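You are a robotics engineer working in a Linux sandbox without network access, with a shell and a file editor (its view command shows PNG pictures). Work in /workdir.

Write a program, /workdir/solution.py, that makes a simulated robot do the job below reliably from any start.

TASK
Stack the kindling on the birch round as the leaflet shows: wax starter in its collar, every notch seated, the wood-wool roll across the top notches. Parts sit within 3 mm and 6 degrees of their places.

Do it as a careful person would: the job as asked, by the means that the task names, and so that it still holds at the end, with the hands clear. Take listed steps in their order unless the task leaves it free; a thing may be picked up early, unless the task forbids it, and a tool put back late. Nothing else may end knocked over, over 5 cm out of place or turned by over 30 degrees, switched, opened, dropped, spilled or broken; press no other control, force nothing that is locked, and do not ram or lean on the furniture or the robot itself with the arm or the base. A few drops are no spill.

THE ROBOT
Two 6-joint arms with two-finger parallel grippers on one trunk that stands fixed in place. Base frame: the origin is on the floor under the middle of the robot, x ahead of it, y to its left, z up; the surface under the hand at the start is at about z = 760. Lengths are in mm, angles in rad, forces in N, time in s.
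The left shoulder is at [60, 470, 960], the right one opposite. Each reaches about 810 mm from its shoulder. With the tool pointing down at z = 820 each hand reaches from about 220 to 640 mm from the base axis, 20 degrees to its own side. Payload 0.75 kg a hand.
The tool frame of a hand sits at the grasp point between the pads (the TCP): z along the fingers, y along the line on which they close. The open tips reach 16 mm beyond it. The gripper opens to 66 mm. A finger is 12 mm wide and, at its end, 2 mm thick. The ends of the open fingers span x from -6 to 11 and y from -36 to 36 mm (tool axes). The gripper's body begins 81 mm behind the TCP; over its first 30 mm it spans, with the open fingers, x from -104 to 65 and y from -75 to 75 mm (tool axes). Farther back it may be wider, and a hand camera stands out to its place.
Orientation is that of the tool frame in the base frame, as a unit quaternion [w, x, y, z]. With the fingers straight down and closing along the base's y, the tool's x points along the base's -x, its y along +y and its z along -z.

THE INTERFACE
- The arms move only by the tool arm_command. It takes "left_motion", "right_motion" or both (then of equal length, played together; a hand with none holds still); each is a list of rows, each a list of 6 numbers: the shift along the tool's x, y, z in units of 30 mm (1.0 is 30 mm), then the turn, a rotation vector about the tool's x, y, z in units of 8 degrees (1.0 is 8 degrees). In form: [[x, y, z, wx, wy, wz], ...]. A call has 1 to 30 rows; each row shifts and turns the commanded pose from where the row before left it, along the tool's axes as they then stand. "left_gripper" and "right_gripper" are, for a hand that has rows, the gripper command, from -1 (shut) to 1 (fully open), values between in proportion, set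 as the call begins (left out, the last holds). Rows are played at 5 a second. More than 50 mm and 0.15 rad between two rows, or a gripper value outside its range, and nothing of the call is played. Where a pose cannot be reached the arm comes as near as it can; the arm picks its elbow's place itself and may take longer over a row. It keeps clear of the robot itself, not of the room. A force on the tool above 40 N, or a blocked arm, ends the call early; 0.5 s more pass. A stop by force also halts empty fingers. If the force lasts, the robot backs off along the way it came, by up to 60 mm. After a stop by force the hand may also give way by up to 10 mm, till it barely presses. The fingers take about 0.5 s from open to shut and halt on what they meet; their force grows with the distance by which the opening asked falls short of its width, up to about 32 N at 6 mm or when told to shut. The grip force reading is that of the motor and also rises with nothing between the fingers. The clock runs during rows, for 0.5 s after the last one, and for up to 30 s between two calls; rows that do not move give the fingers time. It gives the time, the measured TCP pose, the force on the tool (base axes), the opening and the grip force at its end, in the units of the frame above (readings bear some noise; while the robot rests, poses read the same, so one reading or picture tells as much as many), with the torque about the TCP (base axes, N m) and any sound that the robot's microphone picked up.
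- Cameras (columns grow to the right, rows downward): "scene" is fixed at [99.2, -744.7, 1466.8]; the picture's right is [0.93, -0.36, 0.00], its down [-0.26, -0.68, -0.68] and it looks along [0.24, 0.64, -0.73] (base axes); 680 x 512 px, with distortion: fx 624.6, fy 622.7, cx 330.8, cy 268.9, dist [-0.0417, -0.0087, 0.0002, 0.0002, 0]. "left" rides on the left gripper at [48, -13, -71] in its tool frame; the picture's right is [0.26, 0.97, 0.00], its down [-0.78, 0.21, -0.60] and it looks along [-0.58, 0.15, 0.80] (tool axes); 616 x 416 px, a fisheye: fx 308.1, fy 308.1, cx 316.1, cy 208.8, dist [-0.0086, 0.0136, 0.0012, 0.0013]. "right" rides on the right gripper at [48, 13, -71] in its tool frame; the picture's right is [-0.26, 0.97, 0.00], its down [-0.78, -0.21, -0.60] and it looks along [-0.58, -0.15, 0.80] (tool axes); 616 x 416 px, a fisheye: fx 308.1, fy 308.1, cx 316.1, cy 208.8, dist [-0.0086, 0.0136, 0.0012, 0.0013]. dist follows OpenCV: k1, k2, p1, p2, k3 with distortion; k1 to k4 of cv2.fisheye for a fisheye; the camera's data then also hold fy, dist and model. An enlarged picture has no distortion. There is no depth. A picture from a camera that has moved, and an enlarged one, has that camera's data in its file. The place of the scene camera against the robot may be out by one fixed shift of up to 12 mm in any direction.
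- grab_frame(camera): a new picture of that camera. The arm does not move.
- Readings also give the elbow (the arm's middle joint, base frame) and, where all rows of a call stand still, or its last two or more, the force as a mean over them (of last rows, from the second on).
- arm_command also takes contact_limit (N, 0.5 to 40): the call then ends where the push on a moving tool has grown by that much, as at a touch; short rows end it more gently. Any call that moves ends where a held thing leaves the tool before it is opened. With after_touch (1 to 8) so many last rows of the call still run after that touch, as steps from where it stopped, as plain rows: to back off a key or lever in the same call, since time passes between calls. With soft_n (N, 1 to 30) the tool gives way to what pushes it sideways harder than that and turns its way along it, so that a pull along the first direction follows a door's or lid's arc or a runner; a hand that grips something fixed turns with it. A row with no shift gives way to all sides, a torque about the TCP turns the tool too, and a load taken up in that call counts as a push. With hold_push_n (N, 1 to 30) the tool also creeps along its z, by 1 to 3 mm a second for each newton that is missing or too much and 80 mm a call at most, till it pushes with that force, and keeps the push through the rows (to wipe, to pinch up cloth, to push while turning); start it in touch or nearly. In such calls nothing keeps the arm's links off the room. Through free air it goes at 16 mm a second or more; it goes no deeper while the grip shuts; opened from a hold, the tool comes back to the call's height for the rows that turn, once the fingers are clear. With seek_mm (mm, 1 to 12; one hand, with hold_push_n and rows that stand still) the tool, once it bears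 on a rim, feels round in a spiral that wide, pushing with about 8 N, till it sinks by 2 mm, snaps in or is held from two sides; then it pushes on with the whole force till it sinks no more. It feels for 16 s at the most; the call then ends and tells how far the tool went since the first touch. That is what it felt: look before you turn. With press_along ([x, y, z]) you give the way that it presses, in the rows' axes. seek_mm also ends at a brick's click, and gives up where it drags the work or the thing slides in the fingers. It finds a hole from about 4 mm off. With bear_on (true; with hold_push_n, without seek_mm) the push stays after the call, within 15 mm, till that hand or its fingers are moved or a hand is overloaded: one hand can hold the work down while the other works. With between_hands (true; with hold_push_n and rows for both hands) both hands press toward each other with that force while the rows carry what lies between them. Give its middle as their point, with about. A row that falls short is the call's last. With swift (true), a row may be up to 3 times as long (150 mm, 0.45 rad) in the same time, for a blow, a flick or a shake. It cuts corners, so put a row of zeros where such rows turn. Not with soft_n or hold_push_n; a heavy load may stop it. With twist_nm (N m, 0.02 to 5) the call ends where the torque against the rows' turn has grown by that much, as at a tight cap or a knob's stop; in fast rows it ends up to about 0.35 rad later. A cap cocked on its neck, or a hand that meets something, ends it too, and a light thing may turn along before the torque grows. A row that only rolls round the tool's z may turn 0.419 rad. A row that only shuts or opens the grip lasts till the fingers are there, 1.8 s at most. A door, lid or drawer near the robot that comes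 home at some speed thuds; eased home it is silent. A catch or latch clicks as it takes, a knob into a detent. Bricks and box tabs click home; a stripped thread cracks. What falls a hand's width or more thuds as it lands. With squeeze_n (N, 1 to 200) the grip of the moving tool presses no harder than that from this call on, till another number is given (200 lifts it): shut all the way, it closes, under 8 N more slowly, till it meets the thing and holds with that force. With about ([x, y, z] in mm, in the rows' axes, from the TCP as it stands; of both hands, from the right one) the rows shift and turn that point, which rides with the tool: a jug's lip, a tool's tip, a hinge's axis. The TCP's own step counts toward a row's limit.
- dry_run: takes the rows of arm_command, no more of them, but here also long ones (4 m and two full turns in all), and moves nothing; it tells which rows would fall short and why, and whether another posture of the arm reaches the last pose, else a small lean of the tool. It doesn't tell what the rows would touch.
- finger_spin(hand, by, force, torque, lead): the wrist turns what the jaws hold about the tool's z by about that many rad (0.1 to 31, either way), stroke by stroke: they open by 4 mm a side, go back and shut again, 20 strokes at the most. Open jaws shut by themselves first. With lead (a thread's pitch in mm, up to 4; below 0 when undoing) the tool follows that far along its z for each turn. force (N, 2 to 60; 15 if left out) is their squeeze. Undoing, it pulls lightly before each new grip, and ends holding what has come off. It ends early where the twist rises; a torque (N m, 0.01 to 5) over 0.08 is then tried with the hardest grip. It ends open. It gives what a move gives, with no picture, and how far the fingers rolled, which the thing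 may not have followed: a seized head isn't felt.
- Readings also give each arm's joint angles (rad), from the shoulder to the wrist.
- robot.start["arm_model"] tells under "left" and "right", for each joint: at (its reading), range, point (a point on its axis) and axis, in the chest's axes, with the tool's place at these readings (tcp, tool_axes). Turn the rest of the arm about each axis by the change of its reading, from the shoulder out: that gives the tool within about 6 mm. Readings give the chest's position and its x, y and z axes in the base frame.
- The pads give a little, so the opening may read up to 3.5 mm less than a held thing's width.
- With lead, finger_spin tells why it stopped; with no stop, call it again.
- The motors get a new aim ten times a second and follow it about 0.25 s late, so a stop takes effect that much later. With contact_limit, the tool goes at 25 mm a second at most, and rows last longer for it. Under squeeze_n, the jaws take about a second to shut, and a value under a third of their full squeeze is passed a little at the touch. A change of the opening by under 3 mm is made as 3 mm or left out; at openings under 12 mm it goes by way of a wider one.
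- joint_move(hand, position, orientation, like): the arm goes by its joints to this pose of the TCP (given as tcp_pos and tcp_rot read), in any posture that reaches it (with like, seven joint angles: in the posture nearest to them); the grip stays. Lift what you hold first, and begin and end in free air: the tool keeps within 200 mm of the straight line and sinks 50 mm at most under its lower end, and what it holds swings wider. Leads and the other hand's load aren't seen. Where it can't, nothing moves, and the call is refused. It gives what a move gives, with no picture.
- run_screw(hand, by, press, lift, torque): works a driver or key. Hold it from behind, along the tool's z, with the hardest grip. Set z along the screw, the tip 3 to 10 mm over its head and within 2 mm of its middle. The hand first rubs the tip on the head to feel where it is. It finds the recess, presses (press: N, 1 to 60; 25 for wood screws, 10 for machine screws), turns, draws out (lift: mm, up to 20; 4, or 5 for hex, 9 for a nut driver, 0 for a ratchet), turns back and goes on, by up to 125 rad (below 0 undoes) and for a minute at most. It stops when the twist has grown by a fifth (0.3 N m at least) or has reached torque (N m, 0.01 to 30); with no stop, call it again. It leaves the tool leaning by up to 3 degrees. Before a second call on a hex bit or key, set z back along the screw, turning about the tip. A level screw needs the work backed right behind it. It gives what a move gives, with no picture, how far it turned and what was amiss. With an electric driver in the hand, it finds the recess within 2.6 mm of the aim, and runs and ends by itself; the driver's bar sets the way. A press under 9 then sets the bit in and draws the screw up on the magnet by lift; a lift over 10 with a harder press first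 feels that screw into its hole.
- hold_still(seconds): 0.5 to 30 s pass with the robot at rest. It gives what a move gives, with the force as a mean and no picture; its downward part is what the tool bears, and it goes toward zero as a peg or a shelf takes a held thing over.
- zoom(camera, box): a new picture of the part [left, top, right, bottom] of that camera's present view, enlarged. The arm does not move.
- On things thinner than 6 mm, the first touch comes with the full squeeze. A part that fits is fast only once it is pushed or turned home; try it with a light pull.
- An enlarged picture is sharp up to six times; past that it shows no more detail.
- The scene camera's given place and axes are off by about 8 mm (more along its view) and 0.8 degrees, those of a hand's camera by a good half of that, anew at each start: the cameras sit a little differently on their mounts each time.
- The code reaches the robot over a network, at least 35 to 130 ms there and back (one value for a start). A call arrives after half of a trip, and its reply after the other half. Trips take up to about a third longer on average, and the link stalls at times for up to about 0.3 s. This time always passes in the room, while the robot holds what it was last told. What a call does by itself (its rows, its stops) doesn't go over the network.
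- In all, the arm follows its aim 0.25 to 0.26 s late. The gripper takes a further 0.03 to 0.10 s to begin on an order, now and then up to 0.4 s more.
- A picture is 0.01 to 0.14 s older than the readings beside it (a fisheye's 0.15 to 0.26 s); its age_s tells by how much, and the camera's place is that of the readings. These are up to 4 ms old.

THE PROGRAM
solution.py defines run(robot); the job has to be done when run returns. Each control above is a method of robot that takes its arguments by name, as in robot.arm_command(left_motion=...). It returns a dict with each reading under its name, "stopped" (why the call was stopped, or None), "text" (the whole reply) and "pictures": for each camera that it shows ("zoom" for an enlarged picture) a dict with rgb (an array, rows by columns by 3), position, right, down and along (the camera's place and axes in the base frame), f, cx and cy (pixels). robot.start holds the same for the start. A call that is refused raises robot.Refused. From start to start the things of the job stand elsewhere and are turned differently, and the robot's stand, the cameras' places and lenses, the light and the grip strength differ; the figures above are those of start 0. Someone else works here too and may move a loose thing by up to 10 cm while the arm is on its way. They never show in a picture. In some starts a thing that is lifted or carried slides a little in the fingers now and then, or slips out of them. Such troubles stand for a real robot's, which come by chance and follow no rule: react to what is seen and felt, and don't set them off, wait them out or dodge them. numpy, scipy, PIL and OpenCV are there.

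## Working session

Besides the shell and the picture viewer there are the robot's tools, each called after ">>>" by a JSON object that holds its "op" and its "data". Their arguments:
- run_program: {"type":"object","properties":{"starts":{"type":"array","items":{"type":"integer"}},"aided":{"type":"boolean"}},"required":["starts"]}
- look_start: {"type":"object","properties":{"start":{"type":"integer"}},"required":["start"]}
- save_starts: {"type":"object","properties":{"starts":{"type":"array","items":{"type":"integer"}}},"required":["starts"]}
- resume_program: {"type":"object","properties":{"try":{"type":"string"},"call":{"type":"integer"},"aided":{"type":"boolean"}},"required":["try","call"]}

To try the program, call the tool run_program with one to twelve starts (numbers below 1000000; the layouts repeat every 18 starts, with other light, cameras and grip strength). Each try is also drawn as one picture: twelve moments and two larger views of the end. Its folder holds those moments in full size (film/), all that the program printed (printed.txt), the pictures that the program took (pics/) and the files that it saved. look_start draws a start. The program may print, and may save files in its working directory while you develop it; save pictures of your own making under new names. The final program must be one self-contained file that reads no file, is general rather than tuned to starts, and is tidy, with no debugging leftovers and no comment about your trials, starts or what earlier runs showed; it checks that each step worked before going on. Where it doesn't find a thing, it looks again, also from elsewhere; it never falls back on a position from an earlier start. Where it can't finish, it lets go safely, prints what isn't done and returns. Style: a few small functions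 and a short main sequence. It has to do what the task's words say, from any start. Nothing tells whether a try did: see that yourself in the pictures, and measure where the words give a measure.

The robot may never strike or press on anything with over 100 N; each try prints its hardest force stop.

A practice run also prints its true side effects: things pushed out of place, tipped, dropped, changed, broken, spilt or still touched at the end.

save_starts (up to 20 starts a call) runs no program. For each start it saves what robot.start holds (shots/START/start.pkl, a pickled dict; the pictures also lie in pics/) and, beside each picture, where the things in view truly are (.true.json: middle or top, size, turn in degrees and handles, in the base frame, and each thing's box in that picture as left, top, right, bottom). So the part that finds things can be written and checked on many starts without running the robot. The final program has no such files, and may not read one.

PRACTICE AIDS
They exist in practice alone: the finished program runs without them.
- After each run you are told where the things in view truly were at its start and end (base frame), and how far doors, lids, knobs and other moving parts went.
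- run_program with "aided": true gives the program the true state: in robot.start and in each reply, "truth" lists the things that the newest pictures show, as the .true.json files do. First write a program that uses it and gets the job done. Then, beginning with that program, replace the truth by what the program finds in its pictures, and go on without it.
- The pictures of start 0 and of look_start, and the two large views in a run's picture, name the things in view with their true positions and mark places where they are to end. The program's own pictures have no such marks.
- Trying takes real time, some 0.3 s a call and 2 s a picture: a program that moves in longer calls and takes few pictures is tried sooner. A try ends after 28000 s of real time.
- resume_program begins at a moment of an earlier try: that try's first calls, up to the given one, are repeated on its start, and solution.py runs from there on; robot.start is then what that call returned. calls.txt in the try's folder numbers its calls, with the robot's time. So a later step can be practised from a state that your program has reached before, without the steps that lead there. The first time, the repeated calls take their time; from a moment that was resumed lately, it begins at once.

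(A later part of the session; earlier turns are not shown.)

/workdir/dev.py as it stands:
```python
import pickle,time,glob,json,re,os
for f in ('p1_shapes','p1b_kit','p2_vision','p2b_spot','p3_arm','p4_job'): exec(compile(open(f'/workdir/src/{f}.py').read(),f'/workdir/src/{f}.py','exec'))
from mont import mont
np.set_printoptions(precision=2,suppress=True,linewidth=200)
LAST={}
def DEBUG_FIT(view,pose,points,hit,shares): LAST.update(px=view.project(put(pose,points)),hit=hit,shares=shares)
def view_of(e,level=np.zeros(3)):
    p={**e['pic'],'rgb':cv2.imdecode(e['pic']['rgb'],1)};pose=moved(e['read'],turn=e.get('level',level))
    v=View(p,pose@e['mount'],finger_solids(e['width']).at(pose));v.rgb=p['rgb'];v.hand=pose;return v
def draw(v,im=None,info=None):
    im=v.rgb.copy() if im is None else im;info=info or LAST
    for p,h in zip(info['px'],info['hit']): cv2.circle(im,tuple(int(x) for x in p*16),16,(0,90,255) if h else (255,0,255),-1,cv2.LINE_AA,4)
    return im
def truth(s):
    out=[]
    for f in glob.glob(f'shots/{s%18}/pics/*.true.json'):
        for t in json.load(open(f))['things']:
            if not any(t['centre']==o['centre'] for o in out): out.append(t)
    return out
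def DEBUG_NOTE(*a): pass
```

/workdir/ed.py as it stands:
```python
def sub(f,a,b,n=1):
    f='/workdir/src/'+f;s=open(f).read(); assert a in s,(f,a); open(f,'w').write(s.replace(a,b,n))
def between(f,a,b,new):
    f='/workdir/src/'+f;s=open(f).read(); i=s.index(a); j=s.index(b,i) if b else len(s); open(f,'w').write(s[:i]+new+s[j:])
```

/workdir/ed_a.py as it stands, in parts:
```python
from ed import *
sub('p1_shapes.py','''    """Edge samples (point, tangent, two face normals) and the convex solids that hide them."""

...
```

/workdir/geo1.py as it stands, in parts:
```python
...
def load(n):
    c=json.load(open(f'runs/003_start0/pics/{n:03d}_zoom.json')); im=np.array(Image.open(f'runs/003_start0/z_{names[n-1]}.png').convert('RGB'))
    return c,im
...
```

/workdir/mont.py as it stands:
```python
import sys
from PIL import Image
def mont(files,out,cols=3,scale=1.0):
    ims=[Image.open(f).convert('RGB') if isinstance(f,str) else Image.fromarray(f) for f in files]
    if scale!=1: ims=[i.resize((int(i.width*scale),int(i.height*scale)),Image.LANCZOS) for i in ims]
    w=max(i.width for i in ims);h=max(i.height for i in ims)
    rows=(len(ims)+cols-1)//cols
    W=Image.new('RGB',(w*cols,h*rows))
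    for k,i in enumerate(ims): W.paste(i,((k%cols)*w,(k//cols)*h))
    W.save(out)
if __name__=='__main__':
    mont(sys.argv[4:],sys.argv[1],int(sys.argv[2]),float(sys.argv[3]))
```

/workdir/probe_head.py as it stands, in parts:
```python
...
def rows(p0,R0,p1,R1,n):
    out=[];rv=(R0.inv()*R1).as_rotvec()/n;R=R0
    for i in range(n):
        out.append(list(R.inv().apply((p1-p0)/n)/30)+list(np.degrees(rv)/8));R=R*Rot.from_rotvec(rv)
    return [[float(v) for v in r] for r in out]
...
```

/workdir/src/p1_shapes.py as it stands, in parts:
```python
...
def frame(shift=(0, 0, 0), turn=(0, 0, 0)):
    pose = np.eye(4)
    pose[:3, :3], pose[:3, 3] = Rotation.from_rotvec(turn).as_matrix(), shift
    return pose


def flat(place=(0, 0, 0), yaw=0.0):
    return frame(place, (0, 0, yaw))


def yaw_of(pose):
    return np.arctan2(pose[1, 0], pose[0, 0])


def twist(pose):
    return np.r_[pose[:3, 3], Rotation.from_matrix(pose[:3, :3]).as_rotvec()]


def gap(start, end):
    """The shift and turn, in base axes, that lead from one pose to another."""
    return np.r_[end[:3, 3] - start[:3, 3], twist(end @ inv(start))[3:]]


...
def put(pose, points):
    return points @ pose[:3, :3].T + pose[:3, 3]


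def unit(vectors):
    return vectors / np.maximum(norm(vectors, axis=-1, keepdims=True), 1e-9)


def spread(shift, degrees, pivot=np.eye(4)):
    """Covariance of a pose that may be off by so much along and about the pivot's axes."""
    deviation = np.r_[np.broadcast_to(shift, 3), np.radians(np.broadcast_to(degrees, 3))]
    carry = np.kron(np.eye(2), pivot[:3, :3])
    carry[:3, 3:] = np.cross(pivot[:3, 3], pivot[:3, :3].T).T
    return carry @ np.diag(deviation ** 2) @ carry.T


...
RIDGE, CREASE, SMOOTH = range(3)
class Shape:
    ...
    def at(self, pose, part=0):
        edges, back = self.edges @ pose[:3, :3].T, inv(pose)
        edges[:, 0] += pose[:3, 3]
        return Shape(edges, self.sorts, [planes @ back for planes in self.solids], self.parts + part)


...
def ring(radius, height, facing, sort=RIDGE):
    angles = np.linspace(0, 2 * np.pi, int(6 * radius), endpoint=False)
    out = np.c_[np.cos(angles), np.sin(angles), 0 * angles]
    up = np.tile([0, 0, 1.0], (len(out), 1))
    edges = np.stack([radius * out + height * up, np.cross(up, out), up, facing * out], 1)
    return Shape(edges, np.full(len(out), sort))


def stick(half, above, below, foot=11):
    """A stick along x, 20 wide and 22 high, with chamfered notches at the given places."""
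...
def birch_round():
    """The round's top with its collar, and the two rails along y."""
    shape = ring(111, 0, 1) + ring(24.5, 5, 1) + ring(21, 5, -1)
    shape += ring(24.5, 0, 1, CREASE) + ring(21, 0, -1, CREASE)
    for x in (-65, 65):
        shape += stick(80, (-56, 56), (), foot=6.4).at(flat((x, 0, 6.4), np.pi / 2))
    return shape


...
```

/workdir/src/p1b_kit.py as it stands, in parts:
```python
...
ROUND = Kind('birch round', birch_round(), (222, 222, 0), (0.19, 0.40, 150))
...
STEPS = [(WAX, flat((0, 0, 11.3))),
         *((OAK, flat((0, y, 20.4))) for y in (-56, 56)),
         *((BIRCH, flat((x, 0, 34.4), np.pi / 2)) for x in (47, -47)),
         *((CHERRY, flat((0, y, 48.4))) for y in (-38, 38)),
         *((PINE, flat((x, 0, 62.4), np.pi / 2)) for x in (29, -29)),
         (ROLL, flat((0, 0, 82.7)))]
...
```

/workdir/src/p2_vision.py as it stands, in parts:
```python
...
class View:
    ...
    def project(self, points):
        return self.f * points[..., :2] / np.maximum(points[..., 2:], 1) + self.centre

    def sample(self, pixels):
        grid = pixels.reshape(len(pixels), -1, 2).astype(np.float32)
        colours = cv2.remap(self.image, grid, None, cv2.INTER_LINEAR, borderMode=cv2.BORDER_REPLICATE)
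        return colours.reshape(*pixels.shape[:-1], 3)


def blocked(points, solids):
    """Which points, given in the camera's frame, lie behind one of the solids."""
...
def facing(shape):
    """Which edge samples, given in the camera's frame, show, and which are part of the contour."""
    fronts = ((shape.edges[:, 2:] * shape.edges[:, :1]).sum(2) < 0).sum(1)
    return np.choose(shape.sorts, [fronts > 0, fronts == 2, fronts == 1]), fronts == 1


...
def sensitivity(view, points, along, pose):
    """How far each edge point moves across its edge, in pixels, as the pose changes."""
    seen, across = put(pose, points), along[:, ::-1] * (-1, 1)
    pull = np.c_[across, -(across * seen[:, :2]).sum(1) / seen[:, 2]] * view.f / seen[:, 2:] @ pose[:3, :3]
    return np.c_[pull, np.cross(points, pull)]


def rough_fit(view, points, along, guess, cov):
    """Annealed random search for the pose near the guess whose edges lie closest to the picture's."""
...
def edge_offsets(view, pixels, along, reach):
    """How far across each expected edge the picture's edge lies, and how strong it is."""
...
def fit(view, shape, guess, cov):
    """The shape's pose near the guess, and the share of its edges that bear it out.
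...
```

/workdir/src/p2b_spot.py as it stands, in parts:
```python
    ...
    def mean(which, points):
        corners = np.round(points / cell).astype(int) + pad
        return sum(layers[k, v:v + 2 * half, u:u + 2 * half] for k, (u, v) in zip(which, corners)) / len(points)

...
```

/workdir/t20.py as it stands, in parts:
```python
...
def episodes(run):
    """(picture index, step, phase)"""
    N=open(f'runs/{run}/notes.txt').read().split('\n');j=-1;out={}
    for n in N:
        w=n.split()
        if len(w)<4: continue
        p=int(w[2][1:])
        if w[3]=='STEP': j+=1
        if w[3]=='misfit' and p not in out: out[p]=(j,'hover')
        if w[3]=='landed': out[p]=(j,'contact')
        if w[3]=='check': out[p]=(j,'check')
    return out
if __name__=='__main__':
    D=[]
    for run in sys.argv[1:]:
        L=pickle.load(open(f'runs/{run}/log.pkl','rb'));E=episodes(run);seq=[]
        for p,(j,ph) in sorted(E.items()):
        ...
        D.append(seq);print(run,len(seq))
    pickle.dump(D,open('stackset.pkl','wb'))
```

```bash
cd /workdir && cat > t21.py <<'EOF'
from dev import *
import sys
from scipy.linalg import block_diag
def outline2(view, shape, pose):
    seen = shape.at(pose)
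    points, (shows, contour) = seen.edges[:, 0], facing(seen)
    pixels = view.project(points)
    step = view.project(points + seen.edges[:, 1]) - pixels
    length = norm(step, axis=1)
    inside = (points[:, 2] > 20) & (pixels > 6).all(1) & (pixels < view.size - 7).all(1)
    keep = np.flatnonzero(shows & inside & (length > 0.25))
    keep = keep[np.diff(np.cumsum(length[keep]) // 5, prepend=-1) > 0]
    keep = keep[~blocked(points[keep], seen.solids + view.hidden.at(inv(view.camera)).solids)]
    pixels, along, contour = pixels[keep], unit(step[keep]), contour[keep]
    a, b = cKDTree(pixels).query_pairs(4, output_type='ndarray').T
    apart = abs(((pixels[b] - pixels[a]) * along[a, ::-1] * (-1, 1)).sum(1))
    merge = (abs((along[a] * along[b]).sum(1)) > 0.95) & (apart > 0.4) & (apart < 2.5)
    clear = contour | ~np.isin(np.arange(len(keep)), np.r_[a[merge], b[merge]])
    return shape.edges[keep[clear], 0], along[clear], shape.parts[keep[clear]]
def stack_of(slack):
    s=ROUND.shape
    for k,(o,(kind,seat)) in enumerate(zip(slack,STEPS)): s=s+kind.shape.at(flat((*o[:2],0))@seat@flat(yaw=o[2]),k+1)
    return s
def joint(view,guess,slack,sc,si,sy,stages=((3,2.5,2,1.5),(1.2,1,1)),centre=0):
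    n=len(slack);tiers=(np.arange(n)+1)//2
    play=np.kron(np.minimum.outer(tiers,tiers)*sc**2+si**2*np.eye(n),np.diag([1,1,0]))+np.kron(np.eye(n),np.diag([0,0,np.radians(sy)**2]))
    prior=inv(block_diag(spread(2,1),play)) if n else inv(spread(2,1))
    guess=inv(view.camera)@guess;pose=guess;s0=slack*centre;mid=np.array([s[:2,3] for _,s in STEPS])
    for stage in stages:
        points,along,parts=outline2(view,stack_of(slack),pose)
        member=(parts[:,None]==np.arange(1,n+1))
        for reach in stage:
            offset,strength=edge_offsets(view,view.project(put(pose,points)),along,reach)
            slopes=sensitivity(view,points,along,pose)
            arm=points[:,:2]-np.r_[[[0,0]],mid][parts]
            own=np.c_[slopes[:,:2],arm[:,0]*slopes[:,1]-arm[:,1]*slopes[:,0]]
            slopes=np.c_[slopes,(member[:,:,None]*own[:,None]).reshape(len(points),-1)];step=np.zeros(6+3*n)
            for _ in range(3):
                weight=0.5/(1+(0.02/(strength+1e-6))**2)/(1+(2*(offset-slopes@step)/reach)**2)
                step=np.linalg.solve(slopes.T*weight@slopes+prior,slopes.T@(weight*offset)-prior@np.r_[twist(inv(guess)@pose),(slack-s0).ravel()])
            pose=pose@frame(step[:3],step[3:6]);d=step[6:].reshape(n,3);slack=slack+d
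            dd=member@d;points=points+np.c_[dd[:,0]-dd[:,2]*arm[:,1],dd[:,1]+dd[:,2]*arm[:,0],0*arm[:,0]]
    hit=(strength>0.012)&(abs(offset-slopes@step)<0.7+0.15*view.f/put(pose,points)[:,2])
    LAST.update(px=view.project(put(pose,points)),hit=hit)
    return view.camera@pose,slack,hit.mean()
D=pickle.load(open('stackset.pkl','rb'))
for seq in D:
    for s in seq: s['v']=view_of(s['e']);s['v'].distances=None;s['fing']=s['v'].hidden
def evaluate(name,**k):
    R=[]
    for seq in D:
        slack=np.zeros((0,3));rows=[]
        for s in seq:
            j,v=s['j'],s['v'];kind,seat=STEPS[j];base=s['base']
            if abs(yaw_of(base))>1.6: base=base@flat(yaw=np.pi)
            v.hidden=s['fing']+kind.shape.at(s['part'])
            h=0
            if k:
                if s['ph']=='check':
                    v.hidden=s['fing'];o=(inv(base)@s['part'])[:2,3]-seat[:2,3]
                    base,slack,h=joint(v,base,np.r_[slack[:j],[[*o,0]]],**k)
                else: base,slack,h=joint(v,base,slack[:j],**k)
            m=(inv(base)@s['part'])[:3,3]-seat[:3,3]
            if k and s['ph']=='check': m[:2]=slack[j,:2]
            sg=np.array([1,1 if s['e']['side']=='left' else -1])
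            rows.append((j,['hover','contact','check'].index(s['ph']),*((m-s['tr'][j])[:2]*sg),h))
        R.append(np.array(rows))
    A=np.concatenate(R);out=[]
    for grp in ((0,),(1,2),(3,4),(5,6),(7,8),(9,)):
        a=A[np.isin(A[:,0],grp)];out.append('%4.1f %4.1f (%.2f %.2f)'%(*np.nanmean(a[:,2:4],0),*np.nanstd(a[:,2:4],0)))
    print(name.ljust(16),' | '.join(out),'rms',[round(float(np.sqrt(np.nanmean(A[(A[:,1]==ph)&(A[:,0]>2),2:4]**2))),2) for ph in range(3)],'max %.1f hit %.2f'%(np.nanmax(abs(A[:,2:4])),A[:,4].mean()),flush=True)
    return R
if __name__=='__main__':
    evaluate('logged')
    evaluate('rigid',sc=.01,si=.01,sy=.01)
    evaluate('.3 .3 .3',sc=.3,si=.3,sy=.3)
    evaluate('.6 .5 .5',sc=.6,si=.5,sy=.5)
    evaluate('.6 .5 0',sc=.6,si=.5,sy=.01)
    evaluate('1 1 1',sc=1,si=1,sy=1)
EOF
time OMP_NUM_THREADS=1 python t21.py
```

```text
logged            0.4 -0.2 (0.78 0.47) |  0.2 -0.2 (0.53 0.45) |  0.0 -0.3 (0.52 0.69) |  0.2 -0.5 (0.54 0.89) |  0.2 -0.7 (0.91 1.19) | -0.0 -0.2 (1.02 1.42) rms [0.98, 1.03, 0.91] max 3.9 hit 0.00
rigid             0.4 -0.2 (0.73 0.54) |  0.1 -0.2 (0.65 0.51) | -0.3 -0.4 (0.66 0.71) |  0.0 -0.6 (0.75 0.97) | -0.2 -0.8 (0.99 1.29) | -0.2 -0.4 (1.25 1.48) rms [1.08, 0.99, 1.15] max 3.8 hit 0.79
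.3 .3 .3          0.4 -0.2 (0.70 0.50) |  0.2 -0.2 (0.52 0.47) | -0.0 -0.3 (0.47 0.62) |  0.3 -0.3 (0.50 0.58) |  0.0 -0.5 (0.49 0.81) |  0.2 -0.2 (0.52 1.07) rms [0.76, 0.63, 0.63] max 3.4 hit 0.88
.6 .5 .5          0.4 -0.2 (0.69 0.50) |  0.2 -0.2 (0.51 0.45) |  0.1 -0.3 (0.44 0.62) |  0.4 -0.2 (0.49 0.55) |  0.1 -0.5 (0.48 0.82) |  0.4 -0.2 (0.42 1.02) rms [0.75, 0.66, 0.6] max 3.1 hit 0.89
.6 .5 0           0.4 -0.2 (0.69 0.50) |  0.2 -0.2 (0.51 0.45) |  0.1 -0.3 (0.45 0.64) |  0.3 -0.2 (0.54 0.54) |  0.1 -0.5 (0.56 0.77) |  0.3 -0.4 (0.43 0.91) rms [0.73, 0.64, 0.59] max 3.3 hit 0.88
1 1 1             0.4 -0.2 (0.73 0.48) |  0.2 -0.2 (0.50 0.46) |  0.1 -0.3 (0.43 0.59) |  0.4 -0.2 (0.53 0.59) |  0.2 -0.5 (0.49 0.84) |  0.5 -0.1 (0.43 1.14) rms [0.75, 0.72, 0.64] max 3.1 hit 0.88
real	2m51.147s
user	2m47.342s
sys	0m5.379s
```

```bash
cd /workdir && cat > t22.py <<'EOF'
from t21 import *
R=evaluate('.6 .5 0',sc=.6,si=.5,sy=.01)
for seq,r in zip(D,R):
    print(seq[0]['run'],'mean',np.nanmean(r[:,2:4],0).round(1))
    print('   y',' '.join(('|' if s['ph']=='hover' and i and seq[i-1]['j']!=s['j'] else '')+'%.1f'%x[3] for i,(s,x) in enumerate(zip(seq,r))))
    print('   bad',[(s['p'],s['j'],s['ph'],x[2:].round(1).tolist()) for s,x in zip(seq,r) if abs(x[2:4]).max()>1.7])
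EOF
time OMP_NUM_THREADS=1 python t22.py
```

```text
.6 .5 0           0.4 -0.2 (0.69 0.50) |  0.2 -0.2 (0.51 0.45) |  0.1 -0.3 (0.45 0.64) |  0.3 -0.2 (0.54 0.54) |  0.1 -0.5 (0.56 0.77) |  0.3 -0.4 (0.43 0.91) rms [0.73, 0.64, 0.59] max 3.3 hit 0.88
013_start2 mean [0. 0.]
   y -0.0 0.6 0.2 |-0.4 0.2 -0.0 |-0.4 -0.3 -0.0 |0.5 -0.0 0.0 |-0.7 0.4 0.2 |-0.0 -0.1 -0.2 |-0.2 0.6 0.6 |0.5 0.6 -0.0 |-0.4 -0.4 -0.4 |0.2 0.2 0.2
   bad []
013_start4 mean [ 0.1 -0.8]
   y -0.4 -0.5 -1.0 |-0.9 -0.1 -0.9 |-1.3 -0.7 -0.7 |-0.4 -1.0 -1.0 |-1.9 -0.5 -0.8 |-0.6 -0.6 -0.7 |-0.8 -0.9 -1.1 |-1.5 -0.5 -0.9 |-1.0 -0.8 -1.2 |-0.7 -1.0 -0.2
   bad [(42, 4, 'hover', [-0.0, -1.9, 0.9])]
013_start5 mean [-0.4 -0.2]
   y -0.3 0.0 0.0 |0.5 0.4 0.6 |0.4 0.2 0.4 |-0.6 1.0 0.8 |-0.1 0.1 0.1 |-0.1 0.5 0.3 |0.3 0.1 -0.7 |-1.1 -1.1 -1.1 |-1.6 -0.9 -1.2 |-1.0 -0.6 -0.8
   bad []
013_start6 mean [ 0.3 -0.4]
   y -0.7 0.1 -0.6 |-0.5 -0.4 -0.3 |-1.0 0.0 -0.1 |-1.0 0.2 -0.0 |-0.8 -1.1 -1.2 |-0.8 -0.7 -0.9 |-0.4 -0.4 -0.6 |0.1 -0.3 0.1 |-0.2 -0.3 -0.5 |-0.1 0.1 0.3
   bad []
014_start0 mean [ 0.1 -0.9]
   y 0.0 -0.6 -1.0 -0.1 -0.1 |0.1 0.3 0.1 |-0.7 -0.2 -0.6 |-0.8 -0.1 -0.1 |-1.6 -2.2 -0.1 |-1.8 -1.0 -0.6 |-1.3 -0.4 0.6 |-1.9 -2.0 -0.5 |-2.5 -0.8 -1.4 |-3.3 -1.9 -1.8
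   bad [(43, 4, 'contact', [-0.2, -2.2, 0.8]), (51, 5, 'hover', [-0.5, -1.8, 0.8]), (66, 7, 'hover', [-0.2, -1.9, 0.6]), (67, 7, 'contact', [1.5, -2.0, 0.6]), (72, 8, 'hover', [0.5, -2.5, 0.7]), (78, 9, 'hover', [0.2, -3.3, 0.8]), (79, 9, 'contact', [0.5, -1.9, 0.9]), (80, 9, 'check', [-0.3, -1.8, 0.9])]
014_start10 mean [ 0.7 -0.5]
   y 0.4 0.3 -0.4 -1.8 -0.7 -0.1 0.2 |-0.9 -0.4 -0.4 |-0.3 -0.5 -0.4 |-0.3 -0.2 -0.1 |-0.5 -0.8 -0.7 |-0.7 -0.3 -0.6 |-0.4 0.0 -0.6 -0.0 -0.3 |-1.5 -0.3 0.1 |-0.8 -1.3 -1.2 |-2.6 -0.7 -0.8
   bad [(13, 0, 'contact', [2.9, -1.8, 0.9]), (65, 6, 'check', [2.2, -0.3, 0.9]), (84, 9, 'hover', [0.8, -2.6, 0.9])]
014_start11 mean [ 0.5 -0. ]
   y -0.1 -0.7 -0.2 0.6 0.6 |0.4 -0.4 0.1 |-0.2 -0.2 0.4 |0.1 -0.3 -0.3 |-0.0 0.1 0.2 |-0.6 -0.4 0.1 |-0.1 -0.2 -0.4 |-0.9 0.4 0.2 |0.2 0.5 0.2 |-0.2 -0.3 -0.1
   bad []
014_start14 mean [ 0.1 -0. ]
   y -0.3 -0.1 -0.5 |-0.9 -0.7 -0.7 |-0.3 -0.2 -0.0 |-1.7 0.4 -0.2 0.1 0.1 |-0.0 0.1 0.0 |0.6 0.5 -0.0 |0.9 -0.1 0.0 |0.6 0.1 0.9 |-0.2 -0.1 -0.4 |0.2 0.2 -0.2 0.5 0.8
   bad [(31, 3, 'hover', [-1.4, -1.7, 0.9])]
014_start15 mean [ 0.  -0.4]
   y -0.6 -0.2 0.2 |0.0 0.2 -0.5 |-0.5 -0.2 -0.4 |0.2 -0.1 0.1 |-0.9 -0.8 -1.0 -0.2 -0.1 |-0.3 -0.5 -0.3 -0.2 -0.7 |-0.1 -0.4 -0.1 |-0.9 -0.5 -0.8 |-1.2 -0.2 -0.4 |-0.9 0.1 -0.2
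   bad []
014_start7 mean [0.5 0.4]
   y 0.2 0.6 -0.0 |0.0 0.4 0.6 |-0.4 0.4 0.5 |0.6 0.3 0.4 |0.3 0.7 0.5 |0.3 1.1 -0.0 |1.0 0.4 0.3 |-0.3 1.2 0.6 |0.1 0.7 0.4 |-0.2 0.3 0.8
   bad []
real	1m7.060s
user	1m2.914s
sys	0m4.391s
```

```bash
cd /workdir && cat > t23.py <<'EOF'
from t21 import *
import t21
seq=[q for q in D if q[0]['run']==sys.argv[1]][0];want=eval(sys.argv[2]);ims=[]
slack=np.zeros((0,3))
for s in seq:
    j,v=s['j'],s['v'];kind,seat=STEPS[j];base=s['base'];v.hidden=s['fing']+kind.shape.at(s['part']);k=dict(sc=.6,si=.5,sy=.01)
    if s['ph']=='check':
        v.hidden=s['fing'];o=(inv(base)@s['part'])[:2,3]-seat[:2,3]
        base,slack,h=joint(v,base,np.r_[slack[:j],[[*o,0]]],**k)
    else: base,slack,h=joint(v,base,slack[:j],**k)
    if s['p'] in want:
        print(s['p'],s['ph'],'tilt',np.degrees(base[:2,2]).round(1),'z',base[2,3].round(1),'part z',((inv(base)@s['part'])[2,3]-seat[2,3]).round(1),s['tr'][j,2].round(1));print(slack[:,:2].T.round(1));print(s['tr'][:,:2].T.round(1))
        im=cv2.resize(v.rgb,None,fx=1.6,fy=1.6,interpolation=cv2.INTER_CUBIC)[:680]
        ims.append(draw(v,im,dict(px=(LAST['px']+.5)*1.6-.5,hit=LAST['hit'])))
cv2.imwrite('pics/m1.png',np.vstack([np.hstack(ims[:2]),np.hstack(ims[2:4])])[...,::-1])
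EOF
OMP_NUM_THREADS=1 python t23.py 014_start0 "[66,72,78,80]"
```

```text
66 hover tilt [0.8 0.1] z 789.6 part z 16.6 17.0
[[-0.2  0.1  0.   0.1  0.  -0.8 -0.3]
 [-0.2 -1.6 -1.2 -1.7 -1.9 -3.5 -1.7]]
[[-0.9  1.   0.2  0.2  0.  -0.2 -0.5 -3.9]
 [-1.1 -1.1 -0.9 -0.7 -2.3 -2.1 -1.9 -1.2]]
72 hover tilt [0.3 1. ] z 787.9 part z 11.3 10.0
[[-0.4  0.2  0.2  0.9  0.5 -0.1  0.1 -0. ]
 [-0.   0.1 -0.3 -0.7 -1.4 -4.1 -2.8 -2.4]]
[[-0.9  1.   0.2  0.2  0.  -0.2 -0.5 -0.7 -5.6]
 [-1.1 -1.1 -0.9 -1.7 -2.3 -2.1 -1.9 -3.  -6.4]]
78 hover tilt [ 0.7 -0.6] z 788.9 part z 11.1 11.7
[[-0.1  0.2  0.4 -0.2  0.1 -0.5 -0.5 -1.  -0.9]
 [-0.2 -0.  -0.1 -0.8 -1.  -2.3 -0.6 -1.  -1.2]]
[[-0.9  1.   0.2  0.2  0.  -0.2 -0.5 -0.7 -0.9 -3.6]
 [-1.1 -1.1 -0.9 -1.7 -2.3 -2.1 -1.9 -3.  -3.1 -5.3]]
80 check tilt [ 1.2 -0.5] z 789.7 part z 0.2 -0.3
[[-0.1  0.3  0.6 -0.1  0.1 -0.3 -0.5 -0.8 -0.8 -2.1]
 [-0.2 -0.4 -0.  -1.1 -1.6 -1.2 -1.  -1.4 -1.5 -1.3]]
[[-0.9  1.   0.2  0.2  0.  -0.2 -0.5 -0.7 -0.9 -1.8]
 [-1.1 -1.1 -0.9 -1.7 -2.3 -2.1 -1.9 -3.  -3.1 -3.1]]
```

View /workdir/pics/m1.png

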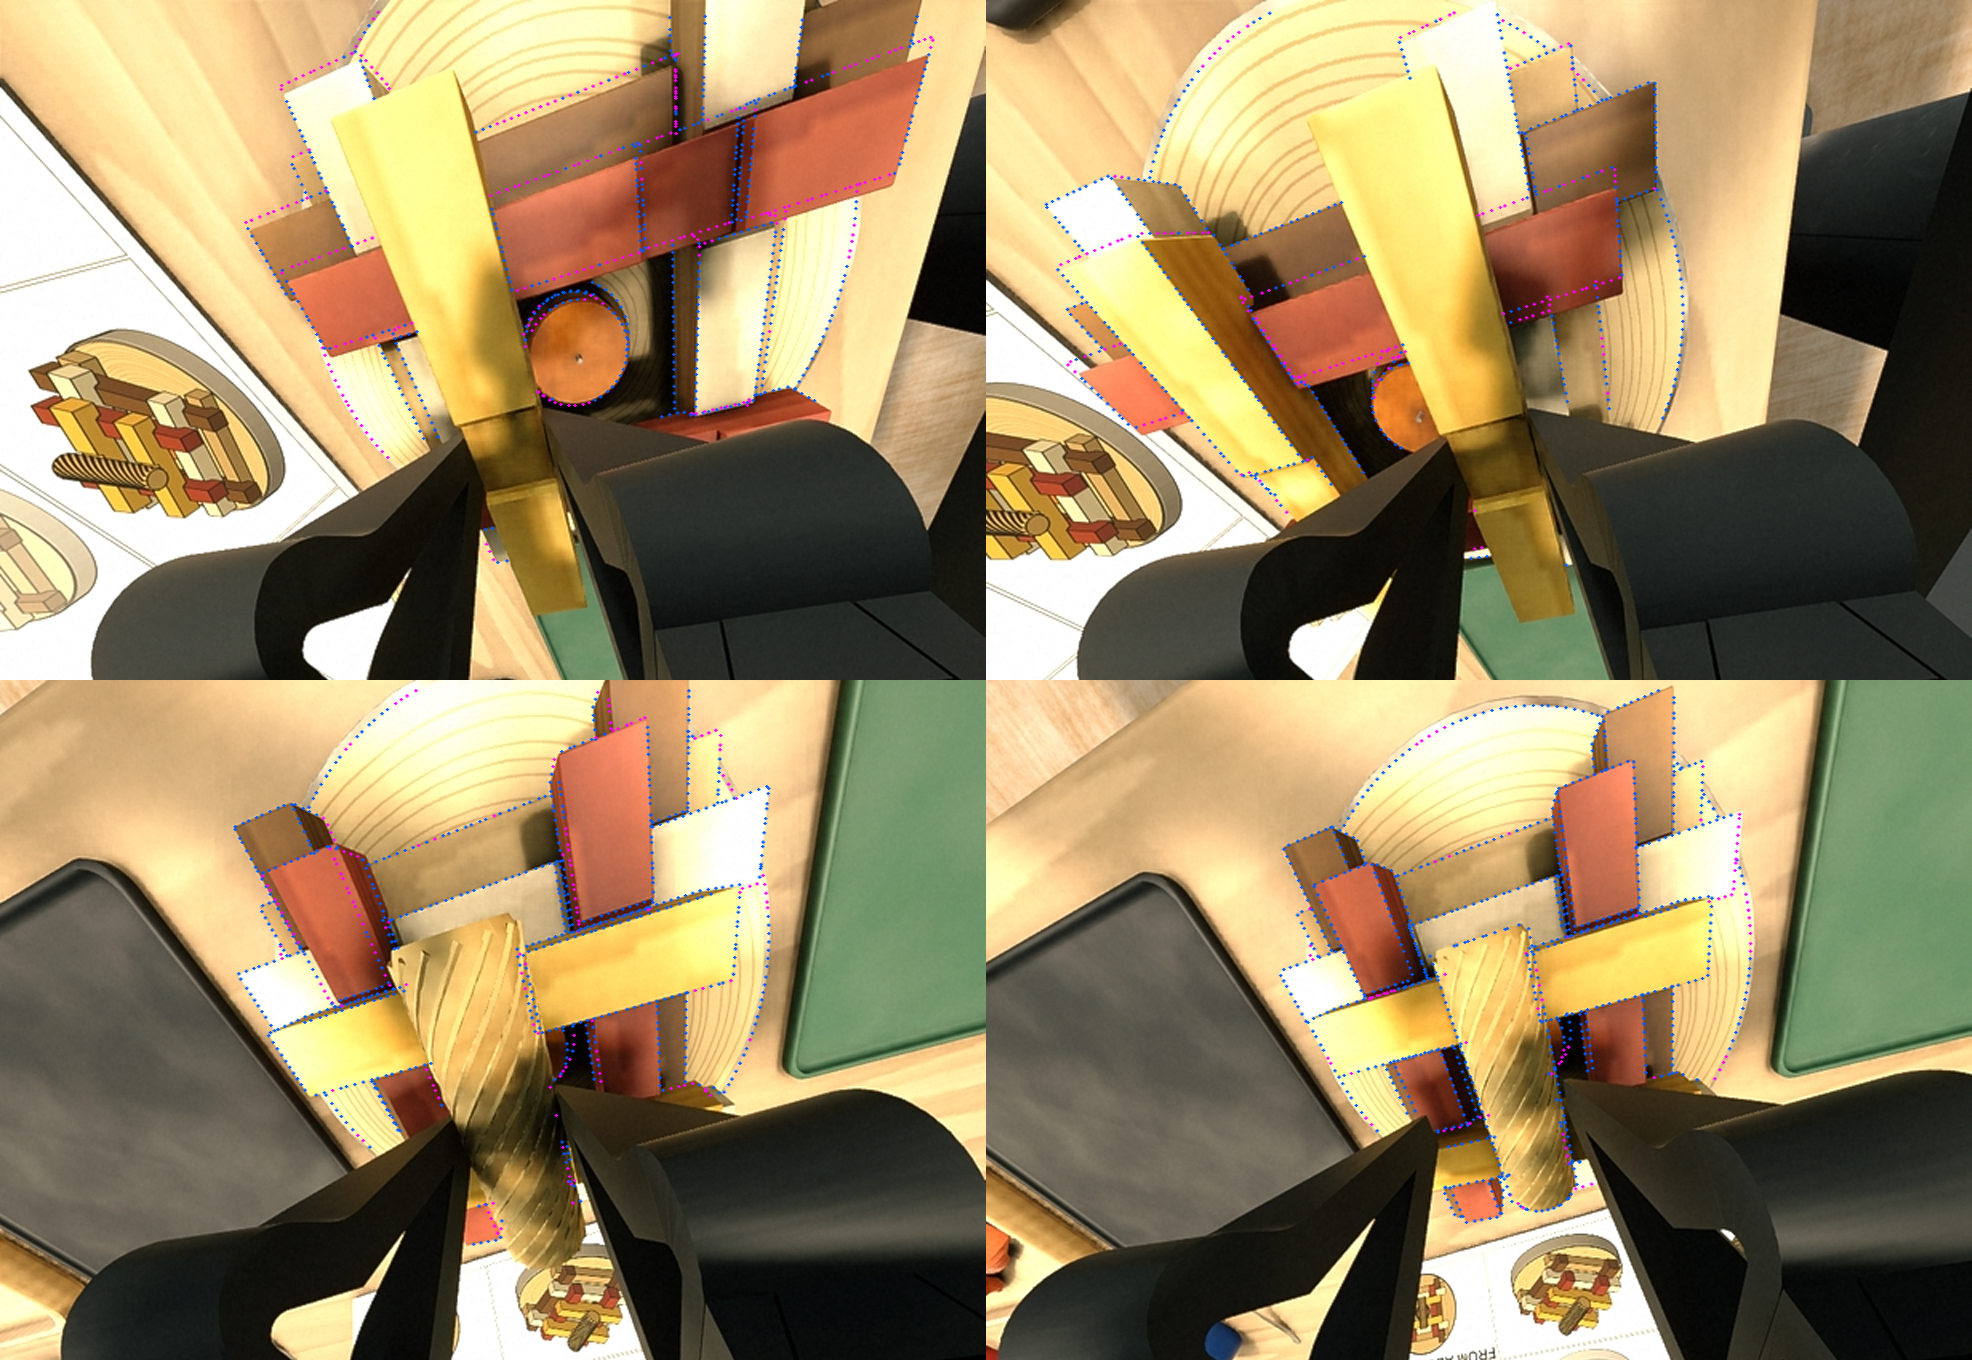

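```bash
cd /workdir && cat > t24.py <<'EOF'
from dev import *
import sys
norim=ring(24.5,5,1)+ring(21,5,-1)+ring(24.5,0,1,CREASE)+ring(21,0,-1,CREASE)
for x in (-65,65): norim+=stick(80,(-56,56),(),foot=6.4).at(flat((x,0,6.4),np.pi/2))
ims=[]
for run in ['014_start0','014_start10','014_start14','014_start7','013_start4','013_start5']:
    L=pickle.load(open(f'runs/{run}/log.pkl','rb'));N=open(f'runs/{run}/notes.txt').read().split('\n')
    p=[int(n.split()[2][1:]) for n in N if 'recognise birch round' in n][-1];e=L[p];v=view_of(e)
    g=e['fits'][-1]['pose'];pose,sh=fit(v,norim,g,spread(1,.5));print(run,sh,gap(g,pose).round(2))
    a=np.radians(np.arange(0,360,.25));r=np.arange(100,125,.2)
    P=np.stack([np.outer(r,np.cos(a)),np.outer(r,np.sin(a)),np.zeros((len(r),len(a)))],-1)
    im=v.sample(v.project(put(inv(v.camera)@pose,P))).clip(0,255).astype('u1')
    im[55,::8]=(255,0,255);im[75,::16]=(0,0,255);ims.append(im)
cv2.imwrite('pics/m1.png',np.vstack(ims)[...,::-1])
EOF
OMP_NUM_THREADS=1 python t24.py
```

```text
014_start0 0.9152046783625731 [-0.03 -0.01  0.02  0.    0.    0.  ]
014_start10 0.9547413793103449 [-0.08  0.01  0.13  0.    0.   -0.  ]
014_start14 0.9227166276346604 [-0.01 -0.04 -0.01 -0.    0.   -0.  ]
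014_start7 0.9066339066339066 [-0.02 -0.04 -0.   -0.    0.   -0.  ]
013_start4 0.9400479616306955 [-0.08 -0.    0.12 -0.    0.    0.  ]
013_start5 0.90625 [-0.03 -0.03  0.01 -0.    0.   -0.  ]
```

View /workdir/pics/m1.png

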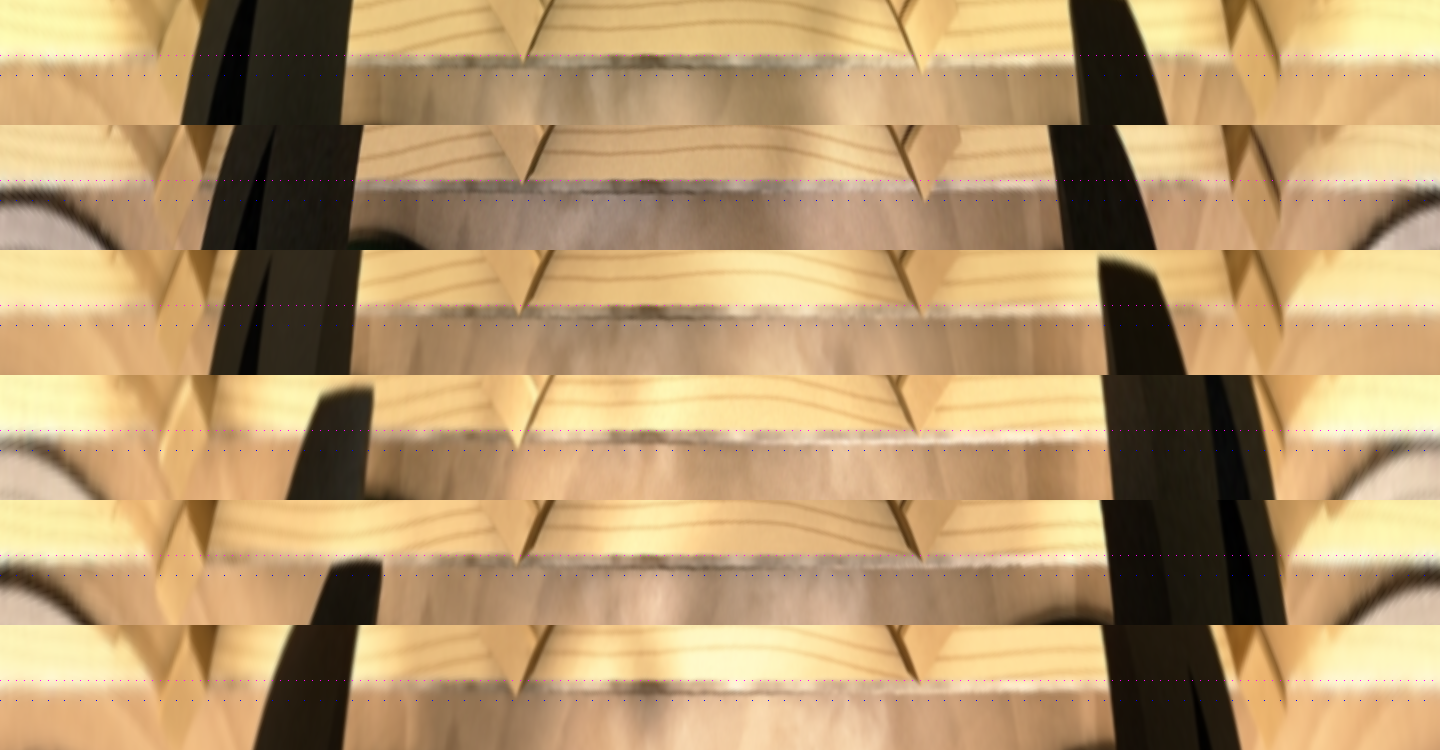

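```bash
cd /workdir && cat >> t24.py <<'EOF'
for im in ims:
    f=im.astype(float);f[55]=(f[54]+f[56])/2;f[75]=(f[74]+f[76])/2
    for sl in (slice(560,900),slice(1320,1440)):
        g=norm(f[2:]-f[:-2],axis=2)[:,sl];m=np.median(g,1);r=100.2+.2*np.arange(len(m))
        print([(round(r[i],1),round(m[i])) for i in range(40,80) if m[i]>m[i-1] and m[i]>=m[i+1] and m[i]>5],end=' ')
    print()
EOF
OMP_NUM_THREADS=1 python t24.py | tail -6 | sed 's/np.float64//g'
```

```text
[((111.0), 29), ((113.0), 19)] [((112.2), 17)] 
[((111.0), 29), ((113.0), 21)] [((109.8), 5), ((110.4), 5), ((112.6), 25)] 
[((111.0), 26), ((113.0), 20), ((114.0), 14)] [((112.6), 15)] 
[((111.0), 23), ((112.8), 22), ((113.8), 26)] [((112.6), 28), ((115.0), 11), ((115.8), 10)] 
[((111.0), 30), ((113.0), 20), ((114.0), 20)] [((112.8), 30)] 
[((111.0), 22), ((113.0), 24), ((114.0), 23)] [((112.6), 13)] 
```

```bash
cd /workdir && cat > ed_b.py <<'EOF'
from ed import *
sub('p1_shapes.py','''    """The round's top with its collar, and the two rails along y."""
    shape = ring(111, 0, 1) + ring''','''    """The round's top with its bark and collar, and the two rails along y."""
    shape = ring(111, 0, 1) + ring(113, 0, 1) + ring''')
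EOF
python ed_b.py; cat > t25.py <<'EOF'
from dev import *
import sys
from scipy.linalg import block_diag
src=open('t21.py').read();exec(src[src.index('def outline2'):src.index('def stack_of')])
def stack_of(slack):
    s=ROUND.shape
    for k,(o,(kind,seat)) in enumerate(zip(slack,STEPS)): s=s+kind.shape.at(flat((*o[:2],0))@seat,k+1)
    return s
def play_cov(n,sc,si):
    tiers=(np.arange(n)+1)//2;return np.kron(np.minimum.outer(tiers,tiers)*sc**2+si**2*np.eye(n),np.eye(2))
def joint(view,guess,slack,s0,play,tilt=1,stages=((2.5,2,1.5),(1.2,1,1)),w=.5):
    n=len(slack);cov=spread(2,(tilt,tilt,1));prior=inv(block_diag(cov,play))
    guess=inv(view.camera)@guess
    points,along,parts=outline2(view,stack_of(slack),guess);pose=rough_fit(view,points,along,guess,spread(1.2,.6))
    for stage in stages:
        points,along,parts=outline2(view,stack_of(slack),pose)
        member=(parts[:,None]==np.arange(1,n+1))
        for reach in stage:
            offset,strength=edge_offsets(view,view.project(put(pose,points)),along,reach)
            slopes=sensitivity(view,points,along,pose)
            slopes=np.c_[slopes,(member[:,:,None]*slopes[:,None,:2]).reshape(len(points),-1)];step=np.zeros(6+2*n)
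            for _ in range(3):
                weight=w/(1+(0.02/(strength+1e-6))**2)/(1+(2*(offset-slopes@step)/reach)**2)
                H=slopes.T*weight@slopes+prior
                step=np.linalg.solve(H,slopes.T@(weight*offset)-prior@np.r_[twist(inv(guess)@pose),(slack-s0).ravel()])
            pose=pose@frame(step[:3],step[3:6]);d=step[6:].reshape(n,2);slack=slack+d
            points=points+np.c_[member@d,np.zeros(len(points))]
    hit=(strength>0.012)&(abs(offset-slopes@step)<0.7+0.15*view.f/put(pose,points)[:,2])
    LAST.update(px=view.project(put(pose,points)),hit=hit)
    return view.camera@pose,slack,hit.mean(),inv(H)
def load(part):
    D=pickle.load(open('stackset.pkl','rb'))[part]
    for seq in D:
        for s in seq: s['v']=view_of(s['e']);s['fing']=s['v'].hidden;s['v'].distances=s['v'].distances.astype('f2').astype('f4')
    return D
def one(seq,sc=.6,si=.5,mem=0,**k):
    slack=np.zeros((0,2));rows=[]
    for s in seq:
        j,v=s['j'],s['v'];kind,seat=STEPS[j];base=s['base']
        if abs(yaw_of(base))>1.6: base=base@flat(yaw=np.pi)
        v.hidden=s['fing']+kind.shape.at(s['part']);slack=slack[:j]
        if s['ph']=='check':
            v.hidden=s['fing'];slack=np.r_[slack,[last]]
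        base,slack,h,C=joint(v,base,slack,slack*mem,play_cov(len(slack),sc,si),**k)
        last=m=((inv(base)@s['part'])[:3,3]-seat[:3,3])[:2]
        if s['ph']=='check': m=slack[j]
        sg=np.array([1,1 if s['e']['side']=='left' else -1])
        rows.append((j,['hover','contact','check'].index(s['ph']),*((m-s['tr'][j,:2])*sg),h,*np.degrees(np.sqrt(C.diagonal()[3:5]))))
    return np.array(rows)
def report(name,R):
    A=np.concatenate(R);out=[]
    for grp in ((0,),(1,2),(3,4),(5,6),(7,8),(9,)):
        a=A[np.isin(A[:,0],grp)];out.append('%4.1f %4.1f (%.2f %.2f)'%(*np.nanmean(a[:,2:4],0),*np.nanstd(a[:,2:4],0)))
    print(name.ljust(16),' | '.join(out),'rms',[round(float(np.sqrt(np.nanmean(A[(A[:,1]==ph)&(A[:,0]>2),2:4]**2))),2) for ph in range(3)],'max %.1f hit %.2f'%(np.nanmax(abs(A[:,2:4])),A[:,4].mean()),A[:,5:].mean(0),flush=True)
def work(i):
    seq=load(slice(i,i+1))[0];return seq[0]['run'],[one(seq,**k) for k in CONF]
CONF=eval(sys.argv[1])
if __name__=='__main__':
    from multiprocessing import Pool
    res=Pool(2).map(work,range(10),1)
    for c,k in enumerate(CONF): report(str(list(k.values())),[r[1][c] for r in res])
    for run,r in res: print(run,r[0][:,2:4].mean(0).round(1),' '.join('%.1f'%x for x in r[0][-15:,3]))
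EOF
time OMP_NUM_THREADS=1 python t25.py "[dict(),dict(mem=1,sc=.3,si=.3),dict(mem=.7,sc=.4,si=.4)]"
```

```text
[]                0.4 -0.2 (0.69 0.51) |  0.2 -0.2 (0.52 0.45) |  0.1 -0.2 (0.45 0.60) |  0.2 -0.2 (0.49 0.51) |  0.0 -0.3 (0.46 0.63) |  0.2 -0.3 (0.41 0.63) rms [0.62, 0.49, 0.53] max 2.9 hit 0.88 [0.11 0.1 ]
[1, 0.3, 0.3]     0.4 -0.1 (0.68 0.52) |  0.2 -0.2 (0.52 0.44) |  0.1 -0.2 (0.46 0.60) |  0.2 -0.1 (0.49 0.49) |  0.1 -0.2 (0.47 0.60) |  0.3 -0.3 (0.50 0.60) rms [0.61, 0.49, 0.54] max 2.9 hit 0.88 [0.1 0.1]
[0.7, 0.4, 0.4]   0.4 -0.1 (0.69 0.51) |  0.2 -0.2 (0.52 0.45) |  0.1 -0.2 (0.45 0.60) |  0.2 -0.1 (0.49 0.49) |  0.0 -0.3 (0.45 0.61) |  0.2 -0.3 (0.40 0.63) rms [0.61, 0.49, 0.52] max 2.9 hit 0.88 [0.11 0.1 ]
013_start2 [0.  0.1] -0.2 -0.2 -0.0 -0.3 0.6 0.7 0.6 0.6 0.1 -0.3 -0.4 -0.2 0.2 0.1 0.3
013_start4 [ 0.  -0.9] -0.7 -0.8 -0.8 -0.7 -0.8 -1.1 -1.5 -0.6 -0.8 -0.9 -0.8 -1.1 -0.7 -1.0 -1.7
013_start5 [-0.4 -0.2] -0.1 0.3 0.2 0.4 0.1 -0.7 -1.1 -1.0 -1.1 -1.5 -0.9 -1.1 -1.0 -0.6 -0.9
013_start6 [ 0.3 -0.4] -0.9 -0.9 -0.9 -0.3 -0.2 -0.5 0.1 -0.1 0.2 -0.2 -0.2 -0.4 -0.2 -0.0 0.2
014_start0 [-0.  -0.5] -0.8 -0.8 -0.8 -0.5 0.3 0.2 -0.9 -0.1 -0.4 -1.3 -0.5 -0.9 -1.1 -1.0 -1.1
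014_start10 [ 0.6 -0.4] -0.5 -0.2 0.0 -0.6 -0.1 0.3 -1.2 -0.1 0.2 -0.7 -1.3 -0.9 -1.0 -0.6 -0.3
014_start11 [0.5 0. ] -0.4 0.1 0.3 -0.1 -0.1 -0.2 -0.9 0.4 0.3 0.2 0.5 0.2 -0.2 -0.3 -0.0
014_start14 [0.1 0. ] 0.5 1.0 0.1 -0.1 0.6 0.2 0.9 0.0 -0.1 -0.1 0.5 0.4 -0.1 0.6 0.8
014_start15 [ 0.  -0.3] -0.2 -0.1 -0.7 -0.0 -0.4 -0.2 -0.8 -0.5 -0.8 -1.1 -0.2 -0.3 -0.6 0.0 -0.1
014_start7 [0.5 0.4] 0.2 1.0 0.1 1.0 0.5 0.2 -0.2 1.0 0.6 -0.2 0.6 0.5 -0.2 0.9 0.7
real	2m11.639s
user	4m11.904s
sys	0m4.222s
```

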